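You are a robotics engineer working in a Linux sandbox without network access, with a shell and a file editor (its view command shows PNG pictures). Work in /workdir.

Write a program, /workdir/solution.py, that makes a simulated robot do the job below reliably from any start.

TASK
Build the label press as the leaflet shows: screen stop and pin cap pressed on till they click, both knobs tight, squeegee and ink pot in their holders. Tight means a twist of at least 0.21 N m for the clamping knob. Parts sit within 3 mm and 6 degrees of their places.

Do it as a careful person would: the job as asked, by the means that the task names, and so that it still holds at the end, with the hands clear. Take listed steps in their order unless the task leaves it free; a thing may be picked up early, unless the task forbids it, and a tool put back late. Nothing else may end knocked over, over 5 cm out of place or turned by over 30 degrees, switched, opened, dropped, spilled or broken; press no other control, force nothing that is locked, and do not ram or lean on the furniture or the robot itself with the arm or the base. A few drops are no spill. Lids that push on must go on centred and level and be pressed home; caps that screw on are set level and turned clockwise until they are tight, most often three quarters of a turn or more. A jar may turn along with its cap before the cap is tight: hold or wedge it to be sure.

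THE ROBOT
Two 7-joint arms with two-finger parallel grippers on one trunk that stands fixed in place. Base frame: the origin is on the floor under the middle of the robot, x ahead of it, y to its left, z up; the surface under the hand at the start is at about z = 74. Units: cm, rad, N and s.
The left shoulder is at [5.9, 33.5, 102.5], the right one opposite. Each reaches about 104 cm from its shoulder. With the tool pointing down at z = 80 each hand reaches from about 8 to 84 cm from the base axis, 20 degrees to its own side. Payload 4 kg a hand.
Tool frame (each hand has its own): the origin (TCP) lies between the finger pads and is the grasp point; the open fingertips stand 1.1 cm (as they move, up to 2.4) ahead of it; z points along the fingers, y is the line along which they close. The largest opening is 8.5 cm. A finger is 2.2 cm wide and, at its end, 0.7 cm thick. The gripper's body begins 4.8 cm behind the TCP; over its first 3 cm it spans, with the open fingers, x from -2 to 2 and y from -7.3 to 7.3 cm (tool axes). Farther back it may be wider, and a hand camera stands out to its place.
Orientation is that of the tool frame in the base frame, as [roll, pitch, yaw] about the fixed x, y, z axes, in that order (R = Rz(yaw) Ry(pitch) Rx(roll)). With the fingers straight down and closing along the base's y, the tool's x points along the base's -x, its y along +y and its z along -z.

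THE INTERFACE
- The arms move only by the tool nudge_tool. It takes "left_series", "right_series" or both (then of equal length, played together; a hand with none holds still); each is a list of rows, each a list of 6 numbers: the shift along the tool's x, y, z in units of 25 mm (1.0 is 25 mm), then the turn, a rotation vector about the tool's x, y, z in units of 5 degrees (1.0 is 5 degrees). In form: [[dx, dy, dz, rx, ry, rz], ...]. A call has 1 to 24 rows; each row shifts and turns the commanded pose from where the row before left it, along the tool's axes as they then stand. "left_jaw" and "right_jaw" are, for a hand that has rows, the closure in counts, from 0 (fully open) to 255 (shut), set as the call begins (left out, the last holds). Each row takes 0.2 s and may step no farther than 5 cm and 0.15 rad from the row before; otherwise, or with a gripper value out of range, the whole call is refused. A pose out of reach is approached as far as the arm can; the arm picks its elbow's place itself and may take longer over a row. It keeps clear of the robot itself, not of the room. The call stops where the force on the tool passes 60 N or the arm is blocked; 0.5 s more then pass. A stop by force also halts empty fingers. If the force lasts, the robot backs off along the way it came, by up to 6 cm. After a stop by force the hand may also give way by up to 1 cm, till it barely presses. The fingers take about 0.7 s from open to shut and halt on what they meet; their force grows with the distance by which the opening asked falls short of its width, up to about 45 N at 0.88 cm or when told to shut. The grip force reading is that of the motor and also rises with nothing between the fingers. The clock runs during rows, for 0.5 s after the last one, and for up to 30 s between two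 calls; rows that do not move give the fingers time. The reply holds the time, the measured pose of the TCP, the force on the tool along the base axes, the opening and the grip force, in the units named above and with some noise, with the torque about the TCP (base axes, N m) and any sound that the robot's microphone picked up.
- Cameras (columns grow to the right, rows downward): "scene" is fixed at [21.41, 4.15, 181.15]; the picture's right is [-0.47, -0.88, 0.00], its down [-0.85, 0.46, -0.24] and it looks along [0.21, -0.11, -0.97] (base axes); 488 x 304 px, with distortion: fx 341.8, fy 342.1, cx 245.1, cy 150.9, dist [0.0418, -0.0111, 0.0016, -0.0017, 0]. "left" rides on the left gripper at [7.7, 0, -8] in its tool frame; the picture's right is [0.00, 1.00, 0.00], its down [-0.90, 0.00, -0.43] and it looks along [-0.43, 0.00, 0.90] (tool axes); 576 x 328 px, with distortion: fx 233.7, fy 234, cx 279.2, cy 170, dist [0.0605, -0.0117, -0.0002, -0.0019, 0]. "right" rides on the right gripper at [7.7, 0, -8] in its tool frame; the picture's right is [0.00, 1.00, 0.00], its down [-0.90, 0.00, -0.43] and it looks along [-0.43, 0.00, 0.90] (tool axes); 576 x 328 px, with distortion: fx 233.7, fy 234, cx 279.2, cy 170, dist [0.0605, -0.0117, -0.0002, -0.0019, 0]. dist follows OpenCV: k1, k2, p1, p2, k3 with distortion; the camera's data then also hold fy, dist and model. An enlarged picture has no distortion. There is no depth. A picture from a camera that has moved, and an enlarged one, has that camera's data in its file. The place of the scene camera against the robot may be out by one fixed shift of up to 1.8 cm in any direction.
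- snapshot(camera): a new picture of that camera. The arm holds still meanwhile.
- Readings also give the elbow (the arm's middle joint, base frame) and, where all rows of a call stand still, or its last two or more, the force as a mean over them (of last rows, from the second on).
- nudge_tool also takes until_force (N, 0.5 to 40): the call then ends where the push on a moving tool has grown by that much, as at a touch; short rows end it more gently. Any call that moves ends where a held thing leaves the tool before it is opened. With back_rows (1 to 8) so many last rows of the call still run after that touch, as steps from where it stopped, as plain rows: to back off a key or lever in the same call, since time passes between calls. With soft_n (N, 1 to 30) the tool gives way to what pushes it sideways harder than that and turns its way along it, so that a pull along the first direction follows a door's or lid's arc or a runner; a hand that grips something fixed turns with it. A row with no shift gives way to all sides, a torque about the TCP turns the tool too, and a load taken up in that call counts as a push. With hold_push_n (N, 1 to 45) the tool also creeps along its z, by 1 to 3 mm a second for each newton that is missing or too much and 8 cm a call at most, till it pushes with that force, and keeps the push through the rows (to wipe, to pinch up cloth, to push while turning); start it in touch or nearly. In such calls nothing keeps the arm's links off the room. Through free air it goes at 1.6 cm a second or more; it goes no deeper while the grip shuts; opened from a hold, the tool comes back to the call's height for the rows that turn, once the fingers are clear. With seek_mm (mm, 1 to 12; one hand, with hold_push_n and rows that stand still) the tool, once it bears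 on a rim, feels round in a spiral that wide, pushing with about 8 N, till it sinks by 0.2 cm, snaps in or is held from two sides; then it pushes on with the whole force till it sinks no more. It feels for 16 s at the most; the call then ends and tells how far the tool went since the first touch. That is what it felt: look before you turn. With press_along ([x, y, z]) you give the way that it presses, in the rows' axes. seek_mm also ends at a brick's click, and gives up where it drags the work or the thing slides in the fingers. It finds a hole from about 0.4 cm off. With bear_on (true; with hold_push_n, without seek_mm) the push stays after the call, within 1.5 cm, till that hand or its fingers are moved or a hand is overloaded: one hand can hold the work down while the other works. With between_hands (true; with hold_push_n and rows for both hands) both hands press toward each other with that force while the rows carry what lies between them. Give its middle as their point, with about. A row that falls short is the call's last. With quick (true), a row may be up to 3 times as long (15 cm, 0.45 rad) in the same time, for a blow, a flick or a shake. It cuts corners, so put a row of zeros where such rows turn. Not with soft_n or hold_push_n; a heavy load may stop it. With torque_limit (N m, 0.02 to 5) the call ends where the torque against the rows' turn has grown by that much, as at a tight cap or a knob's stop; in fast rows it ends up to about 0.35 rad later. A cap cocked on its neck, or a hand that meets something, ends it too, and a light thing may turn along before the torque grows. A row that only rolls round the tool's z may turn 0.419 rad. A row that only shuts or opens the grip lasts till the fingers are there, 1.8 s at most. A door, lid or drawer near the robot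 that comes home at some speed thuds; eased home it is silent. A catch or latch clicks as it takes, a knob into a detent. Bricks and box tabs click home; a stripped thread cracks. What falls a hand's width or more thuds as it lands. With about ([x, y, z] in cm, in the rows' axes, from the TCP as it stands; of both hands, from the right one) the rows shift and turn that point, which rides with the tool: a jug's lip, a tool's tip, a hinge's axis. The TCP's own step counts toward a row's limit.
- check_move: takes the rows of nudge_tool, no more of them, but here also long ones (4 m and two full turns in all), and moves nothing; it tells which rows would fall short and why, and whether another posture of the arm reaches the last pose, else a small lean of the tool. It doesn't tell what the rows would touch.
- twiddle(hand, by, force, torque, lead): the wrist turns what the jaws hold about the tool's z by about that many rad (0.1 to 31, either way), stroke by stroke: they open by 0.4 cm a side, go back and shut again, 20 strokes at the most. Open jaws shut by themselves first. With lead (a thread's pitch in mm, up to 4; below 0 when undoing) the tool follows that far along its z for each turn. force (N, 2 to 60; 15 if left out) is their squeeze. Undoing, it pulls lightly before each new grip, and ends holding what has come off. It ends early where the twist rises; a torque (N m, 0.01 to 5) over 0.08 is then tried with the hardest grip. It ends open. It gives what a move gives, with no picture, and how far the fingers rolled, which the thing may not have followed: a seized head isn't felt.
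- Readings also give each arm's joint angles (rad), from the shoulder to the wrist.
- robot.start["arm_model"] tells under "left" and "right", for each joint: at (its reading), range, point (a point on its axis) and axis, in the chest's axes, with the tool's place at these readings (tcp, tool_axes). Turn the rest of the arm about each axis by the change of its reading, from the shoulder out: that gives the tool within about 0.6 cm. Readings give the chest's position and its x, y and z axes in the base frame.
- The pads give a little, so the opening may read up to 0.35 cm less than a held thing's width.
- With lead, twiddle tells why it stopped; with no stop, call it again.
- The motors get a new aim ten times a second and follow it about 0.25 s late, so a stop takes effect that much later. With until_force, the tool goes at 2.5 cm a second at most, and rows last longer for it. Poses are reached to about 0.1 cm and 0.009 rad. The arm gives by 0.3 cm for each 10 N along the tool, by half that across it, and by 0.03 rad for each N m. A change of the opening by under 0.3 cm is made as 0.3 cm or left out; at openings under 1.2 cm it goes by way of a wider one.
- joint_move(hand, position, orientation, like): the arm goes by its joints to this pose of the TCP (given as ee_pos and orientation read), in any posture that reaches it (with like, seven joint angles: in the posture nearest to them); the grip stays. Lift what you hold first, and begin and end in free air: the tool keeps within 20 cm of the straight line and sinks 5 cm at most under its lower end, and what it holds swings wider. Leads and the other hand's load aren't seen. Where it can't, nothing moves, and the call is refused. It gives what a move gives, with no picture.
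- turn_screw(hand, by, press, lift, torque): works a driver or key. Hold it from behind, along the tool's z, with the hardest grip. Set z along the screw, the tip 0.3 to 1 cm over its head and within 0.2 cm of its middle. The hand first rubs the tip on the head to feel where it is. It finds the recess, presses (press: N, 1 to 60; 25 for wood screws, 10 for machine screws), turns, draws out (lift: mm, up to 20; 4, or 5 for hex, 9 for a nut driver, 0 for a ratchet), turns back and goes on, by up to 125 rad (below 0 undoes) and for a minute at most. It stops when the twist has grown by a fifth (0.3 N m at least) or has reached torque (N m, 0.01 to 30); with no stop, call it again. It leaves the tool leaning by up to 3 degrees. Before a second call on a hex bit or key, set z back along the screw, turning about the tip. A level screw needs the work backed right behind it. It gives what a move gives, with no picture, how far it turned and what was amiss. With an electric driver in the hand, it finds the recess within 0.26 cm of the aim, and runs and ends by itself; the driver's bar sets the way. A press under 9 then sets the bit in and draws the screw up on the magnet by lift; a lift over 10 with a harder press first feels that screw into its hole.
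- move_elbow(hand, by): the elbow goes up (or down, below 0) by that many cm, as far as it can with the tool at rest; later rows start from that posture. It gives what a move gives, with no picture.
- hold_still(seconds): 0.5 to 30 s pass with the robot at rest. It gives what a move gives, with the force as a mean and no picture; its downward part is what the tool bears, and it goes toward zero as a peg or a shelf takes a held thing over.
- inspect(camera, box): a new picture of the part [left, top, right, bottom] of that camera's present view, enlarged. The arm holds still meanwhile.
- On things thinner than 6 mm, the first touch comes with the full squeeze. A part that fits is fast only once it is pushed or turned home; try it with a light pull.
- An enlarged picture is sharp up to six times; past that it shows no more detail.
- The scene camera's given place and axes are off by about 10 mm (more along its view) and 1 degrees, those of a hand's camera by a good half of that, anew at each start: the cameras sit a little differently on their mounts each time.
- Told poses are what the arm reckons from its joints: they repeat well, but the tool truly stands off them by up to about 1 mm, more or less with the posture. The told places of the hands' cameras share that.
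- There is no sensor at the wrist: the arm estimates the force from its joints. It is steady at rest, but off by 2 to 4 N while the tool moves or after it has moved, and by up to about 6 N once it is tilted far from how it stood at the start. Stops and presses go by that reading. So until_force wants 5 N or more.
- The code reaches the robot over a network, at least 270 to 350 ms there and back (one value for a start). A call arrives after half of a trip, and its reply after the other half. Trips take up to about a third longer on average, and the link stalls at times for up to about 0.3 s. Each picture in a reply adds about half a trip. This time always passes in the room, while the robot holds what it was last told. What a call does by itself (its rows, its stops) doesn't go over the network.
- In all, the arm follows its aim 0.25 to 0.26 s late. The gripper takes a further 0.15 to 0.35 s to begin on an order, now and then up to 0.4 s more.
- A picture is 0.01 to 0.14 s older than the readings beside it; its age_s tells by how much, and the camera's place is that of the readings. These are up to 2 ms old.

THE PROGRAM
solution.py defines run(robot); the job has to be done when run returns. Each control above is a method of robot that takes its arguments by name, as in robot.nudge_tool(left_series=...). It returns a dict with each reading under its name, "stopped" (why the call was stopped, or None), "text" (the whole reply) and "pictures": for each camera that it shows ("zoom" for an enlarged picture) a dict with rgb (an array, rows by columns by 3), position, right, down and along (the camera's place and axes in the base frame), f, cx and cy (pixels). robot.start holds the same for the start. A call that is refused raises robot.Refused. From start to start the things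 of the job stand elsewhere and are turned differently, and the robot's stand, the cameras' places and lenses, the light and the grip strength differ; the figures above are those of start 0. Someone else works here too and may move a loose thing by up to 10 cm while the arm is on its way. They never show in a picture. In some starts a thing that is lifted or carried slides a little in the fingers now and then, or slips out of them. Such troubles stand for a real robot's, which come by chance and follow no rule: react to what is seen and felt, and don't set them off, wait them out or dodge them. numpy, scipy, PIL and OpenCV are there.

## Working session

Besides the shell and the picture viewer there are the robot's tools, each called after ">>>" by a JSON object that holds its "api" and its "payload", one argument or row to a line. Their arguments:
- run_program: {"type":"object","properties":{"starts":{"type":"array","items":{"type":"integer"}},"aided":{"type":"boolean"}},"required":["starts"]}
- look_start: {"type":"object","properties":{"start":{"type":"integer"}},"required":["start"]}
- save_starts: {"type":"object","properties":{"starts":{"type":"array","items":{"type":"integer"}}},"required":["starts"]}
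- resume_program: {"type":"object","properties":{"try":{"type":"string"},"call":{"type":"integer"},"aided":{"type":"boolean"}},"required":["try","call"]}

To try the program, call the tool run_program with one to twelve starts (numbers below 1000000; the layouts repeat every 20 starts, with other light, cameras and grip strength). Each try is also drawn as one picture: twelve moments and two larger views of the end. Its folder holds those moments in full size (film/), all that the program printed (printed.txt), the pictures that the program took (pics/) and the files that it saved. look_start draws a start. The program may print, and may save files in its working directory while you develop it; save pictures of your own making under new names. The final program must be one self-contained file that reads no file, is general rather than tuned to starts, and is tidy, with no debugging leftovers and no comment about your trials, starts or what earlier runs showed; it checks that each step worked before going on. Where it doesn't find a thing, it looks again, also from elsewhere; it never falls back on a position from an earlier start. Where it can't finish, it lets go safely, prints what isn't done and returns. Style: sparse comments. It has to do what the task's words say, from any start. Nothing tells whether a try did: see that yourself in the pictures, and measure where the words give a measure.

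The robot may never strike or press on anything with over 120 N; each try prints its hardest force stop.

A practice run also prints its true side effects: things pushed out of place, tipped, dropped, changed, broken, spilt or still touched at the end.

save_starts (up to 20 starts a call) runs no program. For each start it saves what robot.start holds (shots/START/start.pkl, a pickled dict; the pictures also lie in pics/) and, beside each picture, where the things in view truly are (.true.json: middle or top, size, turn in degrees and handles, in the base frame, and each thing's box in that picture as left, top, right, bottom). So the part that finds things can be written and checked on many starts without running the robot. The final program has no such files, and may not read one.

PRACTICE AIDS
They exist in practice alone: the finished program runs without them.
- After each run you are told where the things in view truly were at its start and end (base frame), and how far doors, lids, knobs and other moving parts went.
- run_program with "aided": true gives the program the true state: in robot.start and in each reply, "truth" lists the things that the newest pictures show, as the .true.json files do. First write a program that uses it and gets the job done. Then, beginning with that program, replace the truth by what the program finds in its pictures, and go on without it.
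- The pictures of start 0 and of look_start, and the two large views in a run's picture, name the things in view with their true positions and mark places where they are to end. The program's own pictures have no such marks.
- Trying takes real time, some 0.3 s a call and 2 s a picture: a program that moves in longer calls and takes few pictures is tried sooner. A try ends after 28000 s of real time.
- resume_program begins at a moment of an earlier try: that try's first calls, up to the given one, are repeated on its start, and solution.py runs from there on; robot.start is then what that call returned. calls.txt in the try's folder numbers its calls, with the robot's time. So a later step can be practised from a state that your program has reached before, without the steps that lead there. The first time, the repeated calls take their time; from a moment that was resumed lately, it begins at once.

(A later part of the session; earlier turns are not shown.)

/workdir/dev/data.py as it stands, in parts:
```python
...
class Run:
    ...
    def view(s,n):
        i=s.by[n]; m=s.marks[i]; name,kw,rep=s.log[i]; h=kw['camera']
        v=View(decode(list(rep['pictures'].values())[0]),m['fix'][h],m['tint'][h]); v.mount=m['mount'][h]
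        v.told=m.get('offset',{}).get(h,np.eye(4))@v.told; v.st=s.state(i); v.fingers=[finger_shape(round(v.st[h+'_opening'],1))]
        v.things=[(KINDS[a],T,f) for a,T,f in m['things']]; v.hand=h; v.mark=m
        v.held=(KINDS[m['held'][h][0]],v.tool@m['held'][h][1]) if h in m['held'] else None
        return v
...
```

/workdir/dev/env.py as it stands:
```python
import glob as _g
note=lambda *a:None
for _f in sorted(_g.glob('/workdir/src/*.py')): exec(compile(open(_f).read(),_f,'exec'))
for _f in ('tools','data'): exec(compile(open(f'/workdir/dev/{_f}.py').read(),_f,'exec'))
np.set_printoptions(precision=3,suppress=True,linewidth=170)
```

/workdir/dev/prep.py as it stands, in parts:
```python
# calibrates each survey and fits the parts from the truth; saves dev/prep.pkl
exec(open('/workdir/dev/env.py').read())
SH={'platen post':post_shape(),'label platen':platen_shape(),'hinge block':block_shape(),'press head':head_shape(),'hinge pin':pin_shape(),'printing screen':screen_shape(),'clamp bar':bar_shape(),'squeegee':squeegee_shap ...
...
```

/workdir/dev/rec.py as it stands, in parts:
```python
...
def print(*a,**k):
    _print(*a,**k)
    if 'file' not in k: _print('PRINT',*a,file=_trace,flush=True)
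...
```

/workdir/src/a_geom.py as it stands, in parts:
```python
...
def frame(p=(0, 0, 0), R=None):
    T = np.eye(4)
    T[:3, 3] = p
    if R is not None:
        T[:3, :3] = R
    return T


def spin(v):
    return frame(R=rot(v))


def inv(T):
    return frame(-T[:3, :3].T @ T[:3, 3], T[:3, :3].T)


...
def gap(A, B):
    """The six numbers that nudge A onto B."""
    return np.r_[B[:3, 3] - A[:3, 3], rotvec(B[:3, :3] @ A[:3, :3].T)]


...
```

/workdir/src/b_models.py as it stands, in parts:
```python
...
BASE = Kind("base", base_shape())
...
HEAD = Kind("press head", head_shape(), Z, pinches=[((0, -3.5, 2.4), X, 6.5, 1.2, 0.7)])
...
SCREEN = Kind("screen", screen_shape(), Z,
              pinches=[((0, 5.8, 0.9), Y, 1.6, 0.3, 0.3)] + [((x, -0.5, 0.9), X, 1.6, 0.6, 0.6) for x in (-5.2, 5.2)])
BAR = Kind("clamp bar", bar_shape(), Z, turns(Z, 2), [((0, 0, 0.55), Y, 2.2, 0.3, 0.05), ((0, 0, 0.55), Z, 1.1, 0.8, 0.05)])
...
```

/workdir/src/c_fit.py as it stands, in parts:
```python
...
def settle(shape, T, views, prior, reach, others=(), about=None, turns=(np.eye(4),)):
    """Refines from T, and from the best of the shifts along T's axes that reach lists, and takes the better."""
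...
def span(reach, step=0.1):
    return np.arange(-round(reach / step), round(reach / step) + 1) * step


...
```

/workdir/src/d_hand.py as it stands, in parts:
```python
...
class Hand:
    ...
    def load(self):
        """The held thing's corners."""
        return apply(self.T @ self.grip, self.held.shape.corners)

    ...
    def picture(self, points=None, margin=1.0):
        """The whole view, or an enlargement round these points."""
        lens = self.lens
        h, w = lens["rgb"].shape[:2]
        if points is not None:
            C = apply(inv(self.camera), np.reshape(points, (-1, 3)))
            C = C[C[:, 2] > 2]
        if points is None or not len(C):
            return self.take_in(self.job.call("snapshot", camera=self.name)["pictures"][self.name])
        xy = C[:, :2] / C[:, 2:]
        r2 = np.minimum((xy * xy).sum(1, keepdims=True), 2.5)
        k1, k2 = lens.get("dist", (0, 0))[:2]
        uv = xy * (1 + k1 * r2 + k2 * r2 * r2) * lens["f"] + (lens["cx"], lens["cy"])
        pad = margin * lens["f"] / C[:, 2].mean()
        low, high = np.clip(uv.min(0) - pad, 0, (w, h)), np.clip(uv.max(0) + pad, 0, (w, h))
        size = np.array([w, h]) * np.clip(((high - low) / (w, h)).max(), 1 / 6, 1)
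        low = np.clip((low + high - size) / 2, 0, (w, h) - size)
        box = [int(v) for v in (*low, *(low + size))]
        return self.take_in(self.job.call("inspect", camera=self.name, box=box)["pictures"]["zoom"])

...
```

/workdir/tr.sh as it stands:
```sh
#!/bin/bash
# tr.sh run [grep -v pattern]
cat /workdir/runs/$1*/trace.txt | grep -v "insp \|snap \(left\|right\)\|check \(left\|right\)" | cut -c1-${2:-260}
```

```bash
cd /workdir && ./tr.sh 016 330 | awk '/ 561 /{f=1} f' | grep -v "^regard\|^plan" | head -24; python3 - <<'E'
import pickle
log=pickle.load(open('/workdir/runs/016_start45/log.pkl','rb'))
k=0
for n,kw,rep in log:
    if n=='nudge_tool' and 'torque_limit' in kw:
        k+=1
        if k==1: print(rep['text'])
        print(rep['right_torque'],rep.get('right_mean force'),[x for x in rep if 'torq' in x], rep['right_joint angles'][6])
E
```

```text
 # 561 944.4 nudge r3 [41.2, -32.48, 85.42] F[2.6, 2.1, 7.4] w2.85 {'hold_push_n': 9, 'press_along': [0.02, 0.0, 1.0], 'seek_mm': 3} the right tool went since the first touch: [-0.01, -0.22, -0.13]
short 0.56
 # 562 1010.9 twidd r0 [41.34, -32.38, 85.5] F[1.0, -0.2, 1.5] w4.25 {'by': 25, 'torque': 0.35, 'lead': 0.8} fingers rolled: 17.628 | strokes: 6
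 # 563 1071.6 twidd r0 [41.27, -32.34, 85.67] F[-1.9, -0.4, 0.6] w4.25 {'by': 25, 'torque': 0.35, 'lead': 0.8} fingers rolled: 12.566 | strokes: 5
 # 564 1124.5 twidd r0 [41.29, -32.27, 85.69] F[0.7, 0.5, 1.9] w4.25 {'by': 25, 'torque': 0.35, 'lead': 0.8} fingers rolled: 7.854 | strokes: 5 | stopped: the twist at the wrist rose to the torque asked for
short 0.83
PRINT the knob does not run down
 # 565 1127.0 nudge r4 [41.17, -32.28, 89.74] F[0.0, -0.4, -0.4] w4.25 {'until_force': 15} 
 # 567 1129.6 nudge r7 [53.12, -14.05, 80.34] F[-0.7, -2.3, 1.9] w4.25 
 # 570 1131.6 nudge r1 [53.09, -14.3, 78.44] F[0.1, -0.2, 2.5] w4.25 
 # 571 1133.4 nudge r5 [53.03, -14.19, 77.32] F[-2.1, 1.7, 0.4] w4.25 {'until_force': 6} 
 # 572 1134.9 nudge r1 [53.14, -14.24, 77.3] F[-0.8, 1.2, 0.1] w3.91 {'right_jaw': 135} 
 # 573 1136.3 nudge r3 [53.1, -14.28, 79.28] F[-0.6, -0.3, 0.0] w3.91 
 # 574 1137.6 nudge r2 [53.15, -14.29, 84.22] F[-1.2, 1.3, 0.1] w3.91 
CHECKPOINT 574
 # 576 1143.5 nudge r22 [52.96, -14.14, 84.51] F[0.1, -1.2, 1.5] w8.53 {'right_jaw': 0} 
relook knob [ 0.35 -1.03 0. 0. 0. -0.07] 0.02 -1.0
PRINT the knob is no longer where it lay
hint [ 52.8 -14. 75. ]
 # 582 1148.8 nudge r12 [49.33, -14.05, 97.26] F[-1.0, -1.3, 0.3] w8.53 {'right_jaw': 0} 
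 # 585 1152.8 nudge r11 [34.12, -60.09, 106.04] F[1.5, 1.5, 1.8] w8.53 
 # 587 1157.4 joint l0 [50.53, 15.06, 105.37] F[1.6, 1.0, -1.9] w0.0 
 # 589 1159.2 nudge l1 [50.54, 15.09, 105.3] F[2.4, 0.3, -1.1] w8.53 {'left_jaw': 0} 
 # 592 1167.8 joint l0 [26.52, 18.08, 105.28] F[2.3, 0.8, -1.3] w8.49 
t: 881.3
left_ee_pos: [34.27, 60.02, 106.01]
left_orientation: [3.142, -0.002, 0.694]
left_force: [0.9, 0.2, -1.4]
left_mean force: [0.85, 0.16, -1.43]
left_torque: [-0.16, 0.21, 0.09]
left_opening: 0.0
left_grasp_force: 23.6
left_joint angles: [-0.506, 0.199, 0.325, 1.597, -0.065, 1.354, 0.141]
left_elbow: [13.21, 37.6, 143.7]
right_ee_pos: [41.72, -26.31, 84.91]
right_orientation: [3.13, -0.002, -1.639]
right_force: [-0.8, -0.8, 2.0]
right_mean force: [-0.7, -0.51, 1.58]
right_torque: [0.07, -0.18, 0.04]
right_opening: 2.88
right_grasp_force: 36.0
right_joint angles: [0.583, 0.461, 0.539, 2.07, -0.356, 0.712, -1.452]
right_elbow: [22.2, -23.09, 140.01]
right joints allow a turn about the tool's z of: [2.443, -6.109]
chest position: [-0.01, -0.0, 102.48]
chest axes: [[1.0, 0.0, 0.0], [0.0, 1.0, 0.0], [0.0, 0.0, 1.0]]
[0.07, -0.18, 0.04] [-0.7, -0.51, 1.58] ['left_torque', 'right_torque'] -1.452
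[-0.12, -0.13, 0.15] [-0.29, 0.16, 0.68] ['left_torque', 'right_torque'] -1.47
[-0.14, 0.16, 0.14] [0.71, 0.04, 1.19] ['left_torque', 'right_torque'] -1.492
[-0.12, 0.03, 0.22] [0.41, -0.57, 1.33] ['left_torque', 'right_torque'] -1.508
[0.04, 0.18, -0.01] [0.71, -0.37, 1.62] ['left_torque', 'right_torque'] -1.529
[0.06, 0.36, -0.01] [1.39, -0.6, 2.62] ['left_torque', 'right_torque'] -1.552
```

```bash
cd /workdir && cat > /tmp/t6.py <<'E'
exec(open('dev/env.py').read())
R=Run(sys.argv[1]); lo,hi=int(sys.argv[2]),int(sys.argv[3])
for n in sorted(R.by):
    if not lo<=n<=hi or R.log[R.by[n]][0]!='snapshot': continue
    views=[R.view(n)]+([R.view(n+1)] if n+1 in R.by else [])
    v=views[0]
    base=[T for k,T,f in v.things if k is BASE][0]
    bodies=[(k.shape,T) for k,T,f in v.things if k is not BASE]+([(v.held[0].shape,v.held[1])] if v.held else [])
    fit=settle(BASE.shape,base,views,np.array([.2,.2,.1,.005,.005,.01]),(span(.6),span(.6),span(.15,.15)),bodies,frame(v.eye))
    if fit.count<100: continue
    mv=base@inv(fit.T)
    for w in views: w.told=mv@w.told
    out=f'{n} base {fit.support:.2f}/{fit.count:.0f}'
    for k,T,f in v.things:
        if f and k in (HEAD,SCREEN,BAR):
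            P=base@frame({HEAD:(0,10.5,5.3),SCREEN:(0,-1.6,6.1),BAR:(0,7,6.5)}[k])
            if k is BAR and (inv(P)@T)[0,0]<0: P=P@spin(Z*math.pi)
            oth=[b for b in bodies if b[1] is not T]
            ft=settle(k.shape,P,views,np.array([.3,.3,.05,.02,.01,.05]),(span(.6),span(.3),[0]),oth,turns=[spin(Z*a) for a in span(.06,.015)])
            g=gap(inv(base)@P,inv(base)@ft.T)
            out+=f' | {k.name[-6:]} {g[0]:.2f} {g[1]:.2f} {g[2]:.2f} rx{g[3]:.3f} yaw{g[5]:.3f} ({ft.support:.2f})'
    print(out)
E
python3 /tmp/t6.py 016_start45 470 640 | head -20;  python3 /tmp/t6.py 015_start45 470 640
```

```text
472 base 0.66/193 | s head -0.00 0.05 0.01 rx0.001 yaw0.005 (0.45) | screen 0.26 0.06 -0.02 rx-0.008 yaw0.002 (0.59)
487 base 0.69/174 | s head 0.00 0.04 0.00 rx0.000 yaw0.003 (0.71) | screen 0.21 0.12 0.04 rx-0.012 yaw0.000 (0.57)
490 base 0.57/120 | s head -0.05 0.06 -0.00 rx-0.000 yaw0.005 (0.68) | screen 0.22 0.16 0.02 rx-0.006 yaw0.005 (0.56)
498 base 0.62/213 | s head 0.11 -0.04 -0.05 rx-0.017 yaw0.001 (0.57) | screen 0.18 -0.09 0.03 rx-0.012 yaw0.003 (0.48) | mp bar 0.08 -0.04 0.01 rx0.001 yaw0.001 (0.46)
513 base 0.61/400 | s head 0.15 -0.06 -0.00 rx-0.005 yaw-0.001 (0.57) | screen 0.21 -0.07 0.05 rx-0.011 yaw0.002 (0.47) | mp bar 0.12 0.03 -0.00 rx-0.001 yaw0.013 (0.50)
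516 base 0.61/365 | s head 0.10 -0.05 0.01 rx-0.004 yaw0.001 (0.61) | screen 0.21 -0.09 0.03 rx-0.011 yaw0.002 (0.54) | mp bar 0.08 -0.04 -0.01 rx-0.002 yaw0.000 (0.41)
534 base 0.50/222 | s head 0.04 -0.02 0.00 rx-0.004 yaw-0.014 (0.74) | screen 0.12 0.03 -0.04 rx-0.006 yaw0.008 (0.58) | mp bar 0.06 0.08 -0.00 rx-0.000 yaw0.005 (0.57)
539 base 0.72/317 | s head 0.01 0.03 -0.05 rx-0.015 yaw-0.015 (0.63) | screen 0.16 0.08 -0.01 rx-0.005 yaw0.006 (0.49) | mp bar 0.05 0.12 0.02 rx-0.000 yaw0.002 (0.63)
554 base 0.35/153 | s head 0.06 0.03 -0.01 rx-0.007 yaw-0.010 (0.43) | screen 0.24 0.08 0.09 rx-0.005 yaw0.018 (0.37) | mp bar -0.01 0.12 0.03 rx-0.003 yaw0.009 (0.56)
557 base 0.41/114 | s head 0.12 0.02 0.01 rx-0.002 yaw-0.014 (0.50) | screen 0.27 0.04 0.10 rx-0.000 yaw0.019 (0.38) | mp bar 0.04 0.09 0.00 rx-0.002 yaw0.008 (0.68)
579 base 0.67/171 | s head 0.00 0.00 0.00 rx0.000 yaw0.000 (0.00) | screen 0.00 0.00 0.00 rx0.000 yaw0.000 (0.00) | mp bar 0.00 0.00 0.00 rx0.000 yaw0.000 (0.00)
583 base 0.59/292 | s head 0.10 -0.01 -0.00 rx0.000 yaw0.008 (0.52) | screen 0.31 -0.14 0.00 rx-0.004 yaw-0.018 (0.63) | mp bar -0.36 0.15 -0.01 rx-0.001 yaw0.061 (0.45)
590 base 0.72/164 | s head -0.15 0.07 -0.01 rx-0.002 yaw0.028 (0.75) | screen 0.48 0.25 0.02 rx-0.004 yaw0.054 (0.67) | mp bar 0.07 0.28 0.01 rx-0.008 yaw0.037 (0.59)
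595 base 0.58/312 | s head -0.04 -0.00 -0.00 rx-0.000 yaw0.006 (0.96) | screen 0.38 0.12 0.01 rx-0.001 yaw0.046 (0.96) | mp bar 0.00 0.00 0.00 rx0.000 yaw0.000 (0.00)
603 base 0.54/385 | s head -0.16 -0.06 0.01 rx0.004 yaw0.020 (0.46) | screen 0.35 -0.00 0.02 rx-0.007 yaw0.032 (0.45) | mp bar -0.31 0.23 0.01 rx-0.002 yaw0.057 (0.33)
608 base 0.68/282 | s head -0.08 0.00 -0.00 rx-0.000 yaw0.003 (0.47) | screen 0.01 -0.32 0.00 rx0.001 yaw0.038 (0.99) | mp bar 0.19 0.17 -0.00 rx-0.003 yaw0.050 (0.64)
613 base 0.51/305 | s head -0.05 0.45 0.03 rx0.009 yaw-0.018 (0.49) | screen 0.12 0.06 0.01 rx-0.003 yaw0.035 (0.56) | mp bar -0.12 -0.06 0.01 rx0.001 yaw0.031 (0.40)
618 base 0.66/407 | s head 0.04 0.00 0.05 rx0.003 yaw-0.020 (0.40) | screen 0.41 0.08 -0.05 rx-0.004 yaw0.040 (0.65) | mp bar -0.14 -0.15 -0.00 rx-0.002 yaw0.036 (0.43)
626 base 0.69/184 | s head -0.12 0.03 0.01 rx-0.001 yaw0.004 (0.64) | screen 0.43 0.07 -0.01 rx-0.013 yaw0.036 (0.69) | mp bar 0.01 0.15 -0.00 rx0.001 yaw0.027 (0.42)
638 base 0.63/294 | s head -0.01 0.00 -0.00 rx0.000 yaw-0.006 (0.35) | screen 0.54 0.09 0.11 rx-0.008 yaw0.037 (0.59) | mp bar 0.17 -0.56 -0.01 rx0.000 yaw0.031 (0.61)
471 base 0.63/252 | s head -0.02 -0.01 -0.06 rx-0.013 yaw-0.011 (0.37) | screen -0.07 0.04 -0.02 rx-0.007 yaw-0.012 (0.52)
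486 base 0.51/185 | s head -0.05 0.03 0.00 rx0.001 yaw-0.004 (0.76) | screen -0.06 0.11 0.04 rx-0.013 yaw-0.013 (0.56)
489 base 0.46/160 | s head -0.09 0.34 0.01 rx0.001 yaw0.004 (0.30) | screen 0.08 0.34 0.07 rx-0.003 yaw0.010 (0.36)
498 base 0.38/296 | s head -0.03 0.26 0.01 rx-0.002 yaw0.006 (0.48) | screen 0.09 0.01 0.04 rx-0.009 yaw0.007 (0.43) | mp bar 0.02 0.22 0.02 rx0.001 yaw0.011 (0.63)
513 base 0.58/394 | s head -0.03 -0.06 -0.05 rx-0.009 yaw0.001 (0.66) | screen 0.02 -0.07 0.03 rx-0.009 yaw0.000 (0.52) | mp bar 0.01 -0.02 -0.00 rx0.000 yaw-0.004 (0.56)
516 base 0.61/364 | s head -0.07 -0.05 -0.00 rx-0.000 yaw0.002 (0.69) | screen 0.01 -0.09 0.04 rx-0.009 yaw-0.000 (0.54) | mp bar 0.01 -0.03 -0.01 rx0.000 yaw-0.001 (0.52)
527 base 0.52/203 | s head 0.10 -0.02 -0.03 rx-0.013 yaw-0.006 (0.64) | screen -0.08 -0.01 -0.05 rx-0.008 yaw-0.013 (0.50) | mp bar 0.14 0.06 -0.00 rx-0.000 yaw-0.012 (0.59)
542 base 0.41/106 | s head 0.00 0.32 -0.01 rx-0.006 yaw0.001 (0.41) | screen 0.04 0.02 0.04 rx-0.001 yaw0.004 (0.41) | mp bar 0.01 0.39 0.02 rx0.002 yaw0.002 (0.54)
545 base 0.31/113 | s head 0.10 0.31 0.01 rx-0.000 yaw-0.005 (0.47) | screen 0.06 0.21 0.13 rx-0.013 yaw-0.005 (0.44) | mp bar 0.06 0.35 0.00 rx-0.000 yaw-0.005 (0.62)
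557 base 0.57/448 | s head 0.01 -0.06 0.01 rx0.002 yaw-0.017 (0.58) | screen -0.04 0.03 0.04 rx-0.006 yaw-0.008 (0.50) | mp bar 0.05 0.02 0.00 rx-0.004 yaw0.002 (0.44)
574 base 0.51/298 | s head -0.06 0.00 0.01 rx-0.001 yaw-0.007 (0.71) | screen -0.15 0.03 0.09 rx-0.003 yaw-0.009 (0.70) | mp bar -0.05 0.14 0.03 rx0.002 yaw-0.011 (0.70)
577 base 0.50/283 | s head -0.01 0.06 0.00 rx-0.001 yaw-0.017 (0.77) | screen 0.07 0.05 -0.02 rx0.000 yaw-0.032 (0.52) | mp bar 0.00 0.02 0.00 rx0.000 yaw0.003 (0.88)
586 base 0.47/323 | s head -0.20 0.00 0.01 rx-0.001 yaw-0.012 (0.83) | screen -0.67 -0.14 0.04 rx-0.003 yaw-0.019 (0.44) | mp bar -0.24 0.26 0.03 rx0.001 yaw-0.013 (0.58)
605 base 0.56/477 | s head -0.02 -0.02 -0.01 rx-0.003 yaw0.000 (0.60) | screen -0.03 0.02 0.06 rx-0.004 yaw-0.018 (0.47) | mp bar -0.07 0.08 -0.00 rx0.007 yaw0.000 (0.59)
608 base 0.60/456 | s head 0.07 -0.06 -0.01 rx-0.004 yaw-0.021 (0.52) | screen 0.13 0.09 0.03 rx-0.000 yaw-0.016 (0.43) | mp bar -0.00 0.09 0.00 rx0.005 yaw-0.005 (0.65)
616 base 0.58/271 | s head 0.00 -0.02 -0.00 rx-0.001 yaw-0.007 (0.74) | screen -0.05 0.04 0.04 rx-0.008 yaw-0.014 (0.54) | mp bar -0.01 0.05 -0.00 rx0.005 yaw0.016 (0.60)
```

```bash
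cd /workdir; ls; wc -l src/*; cat build.sh res.sh tr.sh; cat /tmp/ed.py
```

```text
__pycache__
build.sh
dev
mont.py
pics
res.sh
runs
shots
solution.py
src
start0
tr.sh
view
   192 src/a_geom.py
   197 src/b_models.py
   243 src/c_fit.py
   240 src/c_hunt.py
   371 src/d_hand.py
   138 src/e_plan.py
   280 src/f_scene.py
   140 src/g_move.py
   334 src/h_job.py
  2135 total
#!/bin/bash
# build.sh dev [extra files] | final
cd /workdir
if [ "$1" = final ]; then cat src/*.py | grep -v '#dev$' > solution.py
else shift; cat src/*.py "$@" dev/rec.py > solution.py; fi
python3 -m py_compile solution.py && wc -l solution.py
#!/bin/bash
# res.sh [extra files]: resumes from whichever saved state fits robot.start
cd /workdir; echo "RESUME=True" > /tmp/resume.py; ./build.sh dev /tmp/resume.py "$@"
#!/bin/bash
# tr.sh run [grep -v pattern]
cat /workdir/runs/$1*/trace.txt | grep -v "insp \|snap \(left\|right\)\|check \(left\|right\)" | cut -c1-${2:-260}
def sub(f,a,b,n=1):
    f='/workdir/'+f; s=open(f).read(); assert s.count(a)>=1,(f,a); open(f,'w').write(s.replace(a,b) if n==0 else s.replace(a,b,n))
def between(f,a,b,new):
    f='/workdir/'+f; s=open(f).read(); i=s.index(a); j=s.index(b,i+1) if b else len(s); open(f,'w').write(s[:i]+new+s[j:])
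```

```bash
cd /workdir; cat src/h_job.py
```

```text
# ---------------------------------------------------------------- the job

class Seat:
    """A part's place on the base, the way that it goes in and how deep. A free part may stand at any turn."""

    def __init__(self, kind, place, depth, way=-Z, on_head=False, free=False, drop=0.0):
        self.kind, self.place, self.depth, self.way = kind, frame(place), depth, way
        self.on_head, self.free, self.drop = on_head, free, drop
        self.thing, self.done, self.failures = None, False, 0


HEAD_PLACE = frame((0, HINGE_Y, 5.3))


def seats():
    return [Seat(STOP, (0, -10.7, PLATE), 1.6, free=True), Seat(POST, (0, -3.2, PLATE), 1.8), Seat(PLATEN, (0, -3.2, 3.8), 1.0),
            *(Seat(BLOCK, (x, HINGE_Y, PLATE), 1.8) for x in (-5.35, 5.35)), Seat(HEAD, HEAD_PLACE[:3, 3], 2.9),
            Seat(PIN, (-6.22, HINGE_Y, HINGE_Z), 13.65, X, free=True), Seat(CAP, (6.25, HINGE_Y, HINGE_Z), 1.3, -X, free=True),
            Seat(SCREEN, (0, -1.6, 6.1), 2.6, on_head=True), Seat(BAR, (0, 7, 6.5), 2.2, on_head=True, drop=0.5),
            *(Seat(KNOB, (x, 7, 7.6), 1.1, on_head=True, free=True, drop=0.45) for x in (-3, 3)),
            Seat(POT, (8.9, -5, PLATE), 1.2, free=True), Seat(SQUEEGEE, (-9.3, -5, PLATE), 3.0)]


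class Job(Handler):
    def __init__(self, robot):
        super().__init__(robot)
        self.seats = seats()

    def part(self, kind):
        return next((seat.thing for seat in self.seats if seat.kind is kind), None)

    def goal(self, seat, near=None):
        """Where the part belongs; of the poses that are alike, the one nearest to near."""
        T = (self.part(HEAD).T @ inv(HEAD_PLACE) if seat.on_head else self.base.T) @ seat.place
        if near is None:
            return T
        T = max(T @ seat.kind.alike, key=lambda P: np.trace(P[:3, :3].T @ near[:3, :3]))
        if seat.free:
            axis = np.abs(seat.way)
            T = T @ spin(axis * (rotvec(T[:3, :3].T @ near[:3, :3]) @ axis))
        return T

    def way(self, seat):
        return self.base.T[:3, :3] @ seat.way

    def register(self, hand, views):
        """Corrects the hand's pose by the look of the base, so that both are known in the same terms."""
        prior = np.array([0.2, 0.2, 0.1, 0.005, 0.005, 0.01])
        fit = settle(BASE.shape, self.base.T, views, prior, (span(0.6), span(0.6), span(0.15, 0.15)), self.bodies([self.base]),
                     frame(views[0].eye))
        note("register", gap(self.base.T, fit.T).round(3), round(fit.support, 2), round(fit.count))  #dev
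        if fit.count < 60:
            return
        if fit.support < (0.28 if fit.count > 250 else 0.18):
            raise Shifted("the base is not where it was")
        move = self.base.T @ inv(fit.T)
        hand.offset = move @ hand.offset
        for view in views:
            view.told = move @ view.told
        if fit.support > 0.45 and fit.count > 300:
            hand.usual = hand.usual + (apply(hand.offset, self.base.mid) - self.base.mid - hand.usual) * (0.3, 0.3, 0)

    def follow_head(self, views):
        """The head has some play on its blocks, and what lies on it goes along."""
        head = self.part(HEAD)
        prior = np.array([0.2, 0.15, 0.03, 0.005, 0.005, 0.01])
        home = self.base.T @ HEAD_PLACE
        fit = settle(head.shape, nudged(home, gap(home, head.T) * (1, 1, 0, 0, 0, 0.5)), views, prior, (span(0.4), span(0.3), [0]),
                     self.near(head.mid, 12, [head, self.base]))
        note("head", gap(HEAD_PLACE, inv(self.base.T) @ fit.T).round(3), round(fit.support, 2), round(fit.count))  #dev
        if fit.count > 60 and fit.support > 0.3:
            move = nudged(home, gap(home, fit.T) * (1, 1, 0, 0, 0, 1)) @ inv(head.T)
            for thing in [head] + [seat.thing for seat in self.seats if seat.on_head and seat.thing]:
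                thing.T = move @ thing.T

    def look(self, hand, seat, points, margin=1.5):
        """The whole view and an enlargement of these points, in the base's terms."""
        views = [hand.picture(), hand.picture(points, margin)]
        self.register(hand, views)
        if seat.on_head:
            self.follow_head(views)
        return views

    def aim(self, hand, seat, back):
        """The tool's pose that holds the part so far before its place."""
        return shifted(self.goal(seat, hand.T @ hand.grip), -self.way(seat) * back) @ inv(hand.grip)

    def short(self, hand, seat):
        """How far the held part still has to go."""
        short = (self.goal(seat) - hand.T @ hand.grip)[:3, 3] @ self.way(seat)
        note("short", round(short, 2))  #dev
        return short

    def hands_toward(self, way):
        """The hands that can work from this side of the base without crossing the other."""
        return [hand for hand in self.hands if hand.side * way[1] > -0.4]

    def present(self, seat):
        """Brings a part before its seat."""
        goal, way = self.goal(seat), self.way(seat)
        backs = seat.depth + 2, seat.depth / 2 + 0.5, seat.drop
        plan = self.fetch(seat.kind, [shifted(goal, -way * backs[0] + Z * 3), *(shifted(goal, -way * back) for back in backs)],
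                          self.hands_toward(-way))
        hand = plan.hand
        home = plan.target @ inv(hand.grip)
        stops = [shifted(home, -way * (backs[0] - seat.drop))]
        if seat.kind is PIN:
            # From where the pin sets out, its hand's camera does not see the base.
            stops = [shifted(home, Z * 4.5 - way * 2), shifted(stops[0], Z * 3), stops[0]]
        self.tried = plan
        hand.travel(stops[0], then=[*stops[1:], home])
        if stops[1:]:
            self.look(hand, seat, self.base.corners)
            for T in stops[1:]:
                hand.check(hand.line(T))
        return hand

    def line_up(self, hand, seat, helper=None):
        for _ in range(4):
            points = np.r_[hand.load, hand.load + self.way(seat) * 3]
            self.regard(hand, [self.look(eye, seat, points, 1.0)[1] for eye in (helper, hand) if eye])
            tool = self.aim(hand, seat, seat.depth + 0.7)
            off = apply(tool @ hand.grip, seat.kind.shape.corners) - hand.load
            note("line up", gap(hand.T @ hand.grip, tool @ hand.grip).round(3))  #dev
            if norm(gap(hand.T, tool)[3:]) > 0.6:
                raise Trouble(f"the {seat.kind.name} has turned in the fingers")
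            hand.check(hand.line(tool, 1.0))
            if np.linalg.norm(off, axis=1).max() < 0.3:
                return

    def advance(self, hand, seat, back, force):
        """Pushes the part on till it is so far before its place, feeling for the hole where it sticks."""
        for seek in (3, 4, None):
            hand.push(self.aim(hand, seat, back - 0.12), force)
            if self.short(hand, seat) < back + 0.22:
                return True
            if seek is None:
                return False
            hand.bear(self.way(seat), force + 3, seek_mm=seek)
            if self.short(hand, seat) < back + 0.28:
                return True
            hand.offset = shifted(hand.offset, self.aside(hand, seat))

    def aside(self, hand, seat):
        """The shift across the way that would put the held part on its line."""
        d, way = (self.goal(seat) - hand.T @ hand.grip)[:3, 3], self.way(seat)
        return d - way * (d @ way)

    def draw_back(self, hand, seat):
        hand.line(shifted(hand.T, -self.way(seat) * max(0.5, seat.depth + 2 - self.short(hand, seat))), 1.0, until_force=25)
        hand.check()

    def insert(self, hand, seat, helper=None, force=9):
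        for _ in range(3):
            self.line_up(hand, seat, helper)
            if self.advance(hand, seat, seat.drop, force):
                return
            self.draw_back(hand, seat)
        raise Trouble(f"the {seat.kind.name} does not go in")

    def release(self, hand, seat):
        thing = self.let_go(hand, 0.6)
        thing.T, thing.fitted, seat.thing = self.goal(seat, thing.T), True, thing

    def examine(self, seat, views):
        """Whether the pictures show the part in its place: True, False, or None where they don't tell."""
        thing = seat.thing
        others = self.near(thing.mid, 10, [thing])
        back = -np.arange(0, min(seat.depth, 3) + 0.3, 0.12)
        reach = [span(0.24, 0.12) if k == 0 else k * back for k in (self.way(seat) @ thing.T[:3, :3]).round()]
        turns = [spin(Z * a) for a in np.radians(range(0, 72, 8))] if seat.kind is KNOB else [np.eye(4)]
        fit = settle(thing.shape, thing.T, views, np.array([0.12, 0.12, 0.15, 0.02, 0.02, 0.03]), reach, others, turns=turns)
        canvas = Canvas(views[-1], thing.mid, 8)
        canvas.free &= canvas.shows(thing.shape, thing.T, others)
        colour, shown, _ = canvas.judge(thing.shape, thing.T)
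        off = gap(inv(self.base.T) @ self.goal(seat, fit.T), inv(self.base.T) @ fit.T)
        note("examine", thing.name, off.round(3), round(fit.support, 2), round(fit.count), round(colour, 2), round(shown, 1))  #dev
        if fit.count > 40 and fit.support > 0.3:
            if seat.kind in (SCREEN, BAR, KNOB) and norm(off[:3]) < 0.5:
                thing.T = nudged(thing.T, gap(thing.T, fit.T) * (1, 1, 0, 0, 0, 1))
            return norm(off[:3]) < 0.45 and norm(off[3:]) < 0.1
        return None if shown < 1 or colour > 0 else False

    def confirm(self, hand, seat):
        """Looks at a part that has been let go. One that is not in its place counts as loose again."""
        hand.set_jaw(OPEN)
        verdicts = [self.examine(seat, self.look(hand, seat, seat.thing.corners))]
        for swerve in (0.8, -0.8):
            if not any(verdicts) and self.look_at(hand, seat.thing.mid, 27, swerve):
                verdicts.append(self.examine(seat, self.look(hand, seat, seat.thing.corners)))
        if not any(verdicts) and verdicts.count(False) > 1:
            self.forget(seat.thing)
            self.upset.add(seat.kind)
            seat.thing = None
            raise Trouble(f"the {seat.kind.name} is not in its place")

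    def poke(self, hand, point, way, alone=True):
        """Brings the shut fingers 2 cm before the point, ready to push it along the way."""
        tips = np.array([(x, y, fingertip(0)) for x in (-1.1, 1.1) for y in (-0.7, 0.7)])
        poses, costs = [], []
        for yaw, lean, roll in itertools.product(np.radians(range(0, 360, 30)), np.radians([0, 20, 40, 60]), (0, math.pi)):
            R = rot(Z * (heading(self.base.T) + yaw)) @ rot(-Y * lean) @ DOWN @ rot(Z * roll)
            reach = tips @ R.T @ way
            if R[:, 2] @ way > -0.01 and abs(R[:, 1] @ way) < 0.6:
                poses.append(frame(point - way * 2 - R @ tips[reach > reach.max() - 0.05].mean(0), R))
                costs.append(2 * abs(R[:, 1] @ way) + abs(lean - (0.35 if abs(way[2]) < 0.5 else 0)))
        if not self.view_from(hand, poses, np.array(costs), alone, 0.0, 0.3, way * 3):
            raise Trouble("the fingers can't get there to push")

    def watch(self, hand, point, axis):
        """Brings the hand's camera to a low view of the point, across the axis."""
        across = math.atan2(axis[1], axis[0]) + math.pi / 2
        ways = list(itertools.product((22, 30), (0, math.pi), np.radians([0, -25, 25, -45, 45]), np.radians([65, 55, 45]), np.radians([0, 90, 180, 270])))
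        poses = [hand.looking(point, distance, across + side + swerve, tilt, roll) for distance, side, swerve, tilt, roll in ways]
        costs = [distance / 30 + 1.5 * abs(swerve) + 2 * (1.2 - tilt) for distance, _, swerve, tilt, _ in ways]
        return self.view_from(hand, poses, np.array(costs), False)

    def fit_plain(self, seat):
        hand = self.present(seat)
        self.insert(hand, seat)
        self.release(hand, seat)
        self.confirm(hand, seat)

    def fit_stop(self, seat):
        hand, snaps = self.present(seat), self.snaps
        self.insert(hand, seat)
        for force in (22, 32, 42):
            if self.snaps == snaps:
                hand.bear(-Z, force, 6)
        self.short(hand, seat)
        hand.bear(-Z, 1.5, 5)
        if self.snaps == snaps:
            raise Trouble("the screen stop does not click")
        self.release(hand, seat)
        self.confirm(hand, seat)

    def fit_pin(self, seat):
        way, hand = self.way(seat), self.present(seat)
        helper = self.other(hand)
        self.insert(hand, seat, helper if self.watch(helper, self.goal(seat)[:3, 3] - way * 4, way) else None, 12)
        self.park(helper)
        self.release(hand, seat)
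        self.confirm(hand, seat)

    def squeeze(self, hands, way, by, **options):
        """Moves the two hands toward each other, the first along the way, each by so much."""
        n = max(1, round(abs(by) / 0.05)) if by > 0 else 3
        rows = [[[*(sign * way @ hand.T[:3, :3] * by / n / 2.5).tolist(), 0, 0, 0]] * n for hand, sign in zip(hands, (1, -1))]
        self.call("nudge_tool", **{f"{hand.name}_series": series for hand, series in zip(hands, rows)}, **options)
        for hand in hands:
            hand.reckon([])
        return np.mean([-sign * way @ hand.reading("force") for hand, sign in zip(hands, (1, -1))])

    def fit_cap(self, seat):
        way, hand = self.way(seat), self.present(seat)
        backer, pin, snaps = self.other(hand), self.part(PIN), self.snaps
        self.poke(backer, apply(pin.T, (-1.9, 0, 0)), -way, False)
        backer.line(shifted(backer.T, -way * 1.95), 0.25, until_force=7)
        try:
            self.insert(hand, seat)
            gone = force = 0
            while self.snaps == snaps and force < 38 and gone < 2.5:
                force, gone = self.squeeze((hand, backer), way, 0.4), gone + 0.4
                note("squeeze", round(force, 1))  #dev
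            self.short(hand, seat)
            note("squeeze", self.squeeze((hand, backer), way, -gone) if gone else 0)  #dev
        finally:
            backer.line(shifted(backer.T, way * 2.5), 1.0)
        self.park(backer)
        if self.snaps == snaps:
            self.draw_back(hand, seat)
            raise Trouble("the pin cap does not click")
        hand.bear(way, 1, 1) if 0 else None  #dev
        hand.push(self.aim(hand, seat, 0), 10)
        self.short(hand, seat)
        self.release(hand, seat)
        self.confirm(hand, seat)

    def fit_knob(self, seat):
        hand = self.present(seat)
        self.insert(hand, seat, force=6)
        self.tighten(hand, seat)
        self.release(hand, seat)
        self.confirm(hand, seat)

    def tighten(self, hand, seat):
        for _ in range(4):
            reply = self.call("twiddle", hand=hand.name, by=25, torque=0.35, lead=0.8)
            hand.reckon([])
            if reply["stopped"]:
                break
        if self.short(hand, seat) > 0.3 or "twist" not in str(reply["stopped"]):
            raise Trouble("the knob does not run down")
        hand.set_jaw(0)
        for _ in range(6):  #dev
            hand.play([[0, 0, 0, 0, 0, 0.1]] * 3 + [[0.0] * 6] * 2, torque_limit=0.5)  #dev
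            note("twist", hand.reading("torque"), hand.reading("orientation"))  #dev
            if hand.reading("torque")[2] > 0.5: break  #dev

    def recover(self, trouble):
        if self.tried:
            self.shun(self.tried)
        for hand in self.hands:
            self.unload(hand)
        if isinstance(trouble, Shifted):
            self.find_base_again()

    def build(self):
        if self.base is None:
            self.survey()
        steps = {STOP: self.fit_stop, PIN: self.fit_pin, CAP: self.fit_cap, KNOB: self.fit_knob}
        for seat in self.seats:
            while not seat.done:
                checkpoint(self)  #dev
                self.tried = None
                try:
                    if seat.thing is None:
                        steps.get(seat.kind, self.fit_plain)(seat)
                    seat.done = True
                except Trouble as trouble:
                    print(trouble)
                    seat.failures += 1
                    if isinstance(trouble, Lost) or seat.failures > 3:
                        raise
                    self.recover(trouble)
        for hand in self.hands:
            self.park(hand)


def run(robot):
    job = Job(robot)
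    job.build()
```

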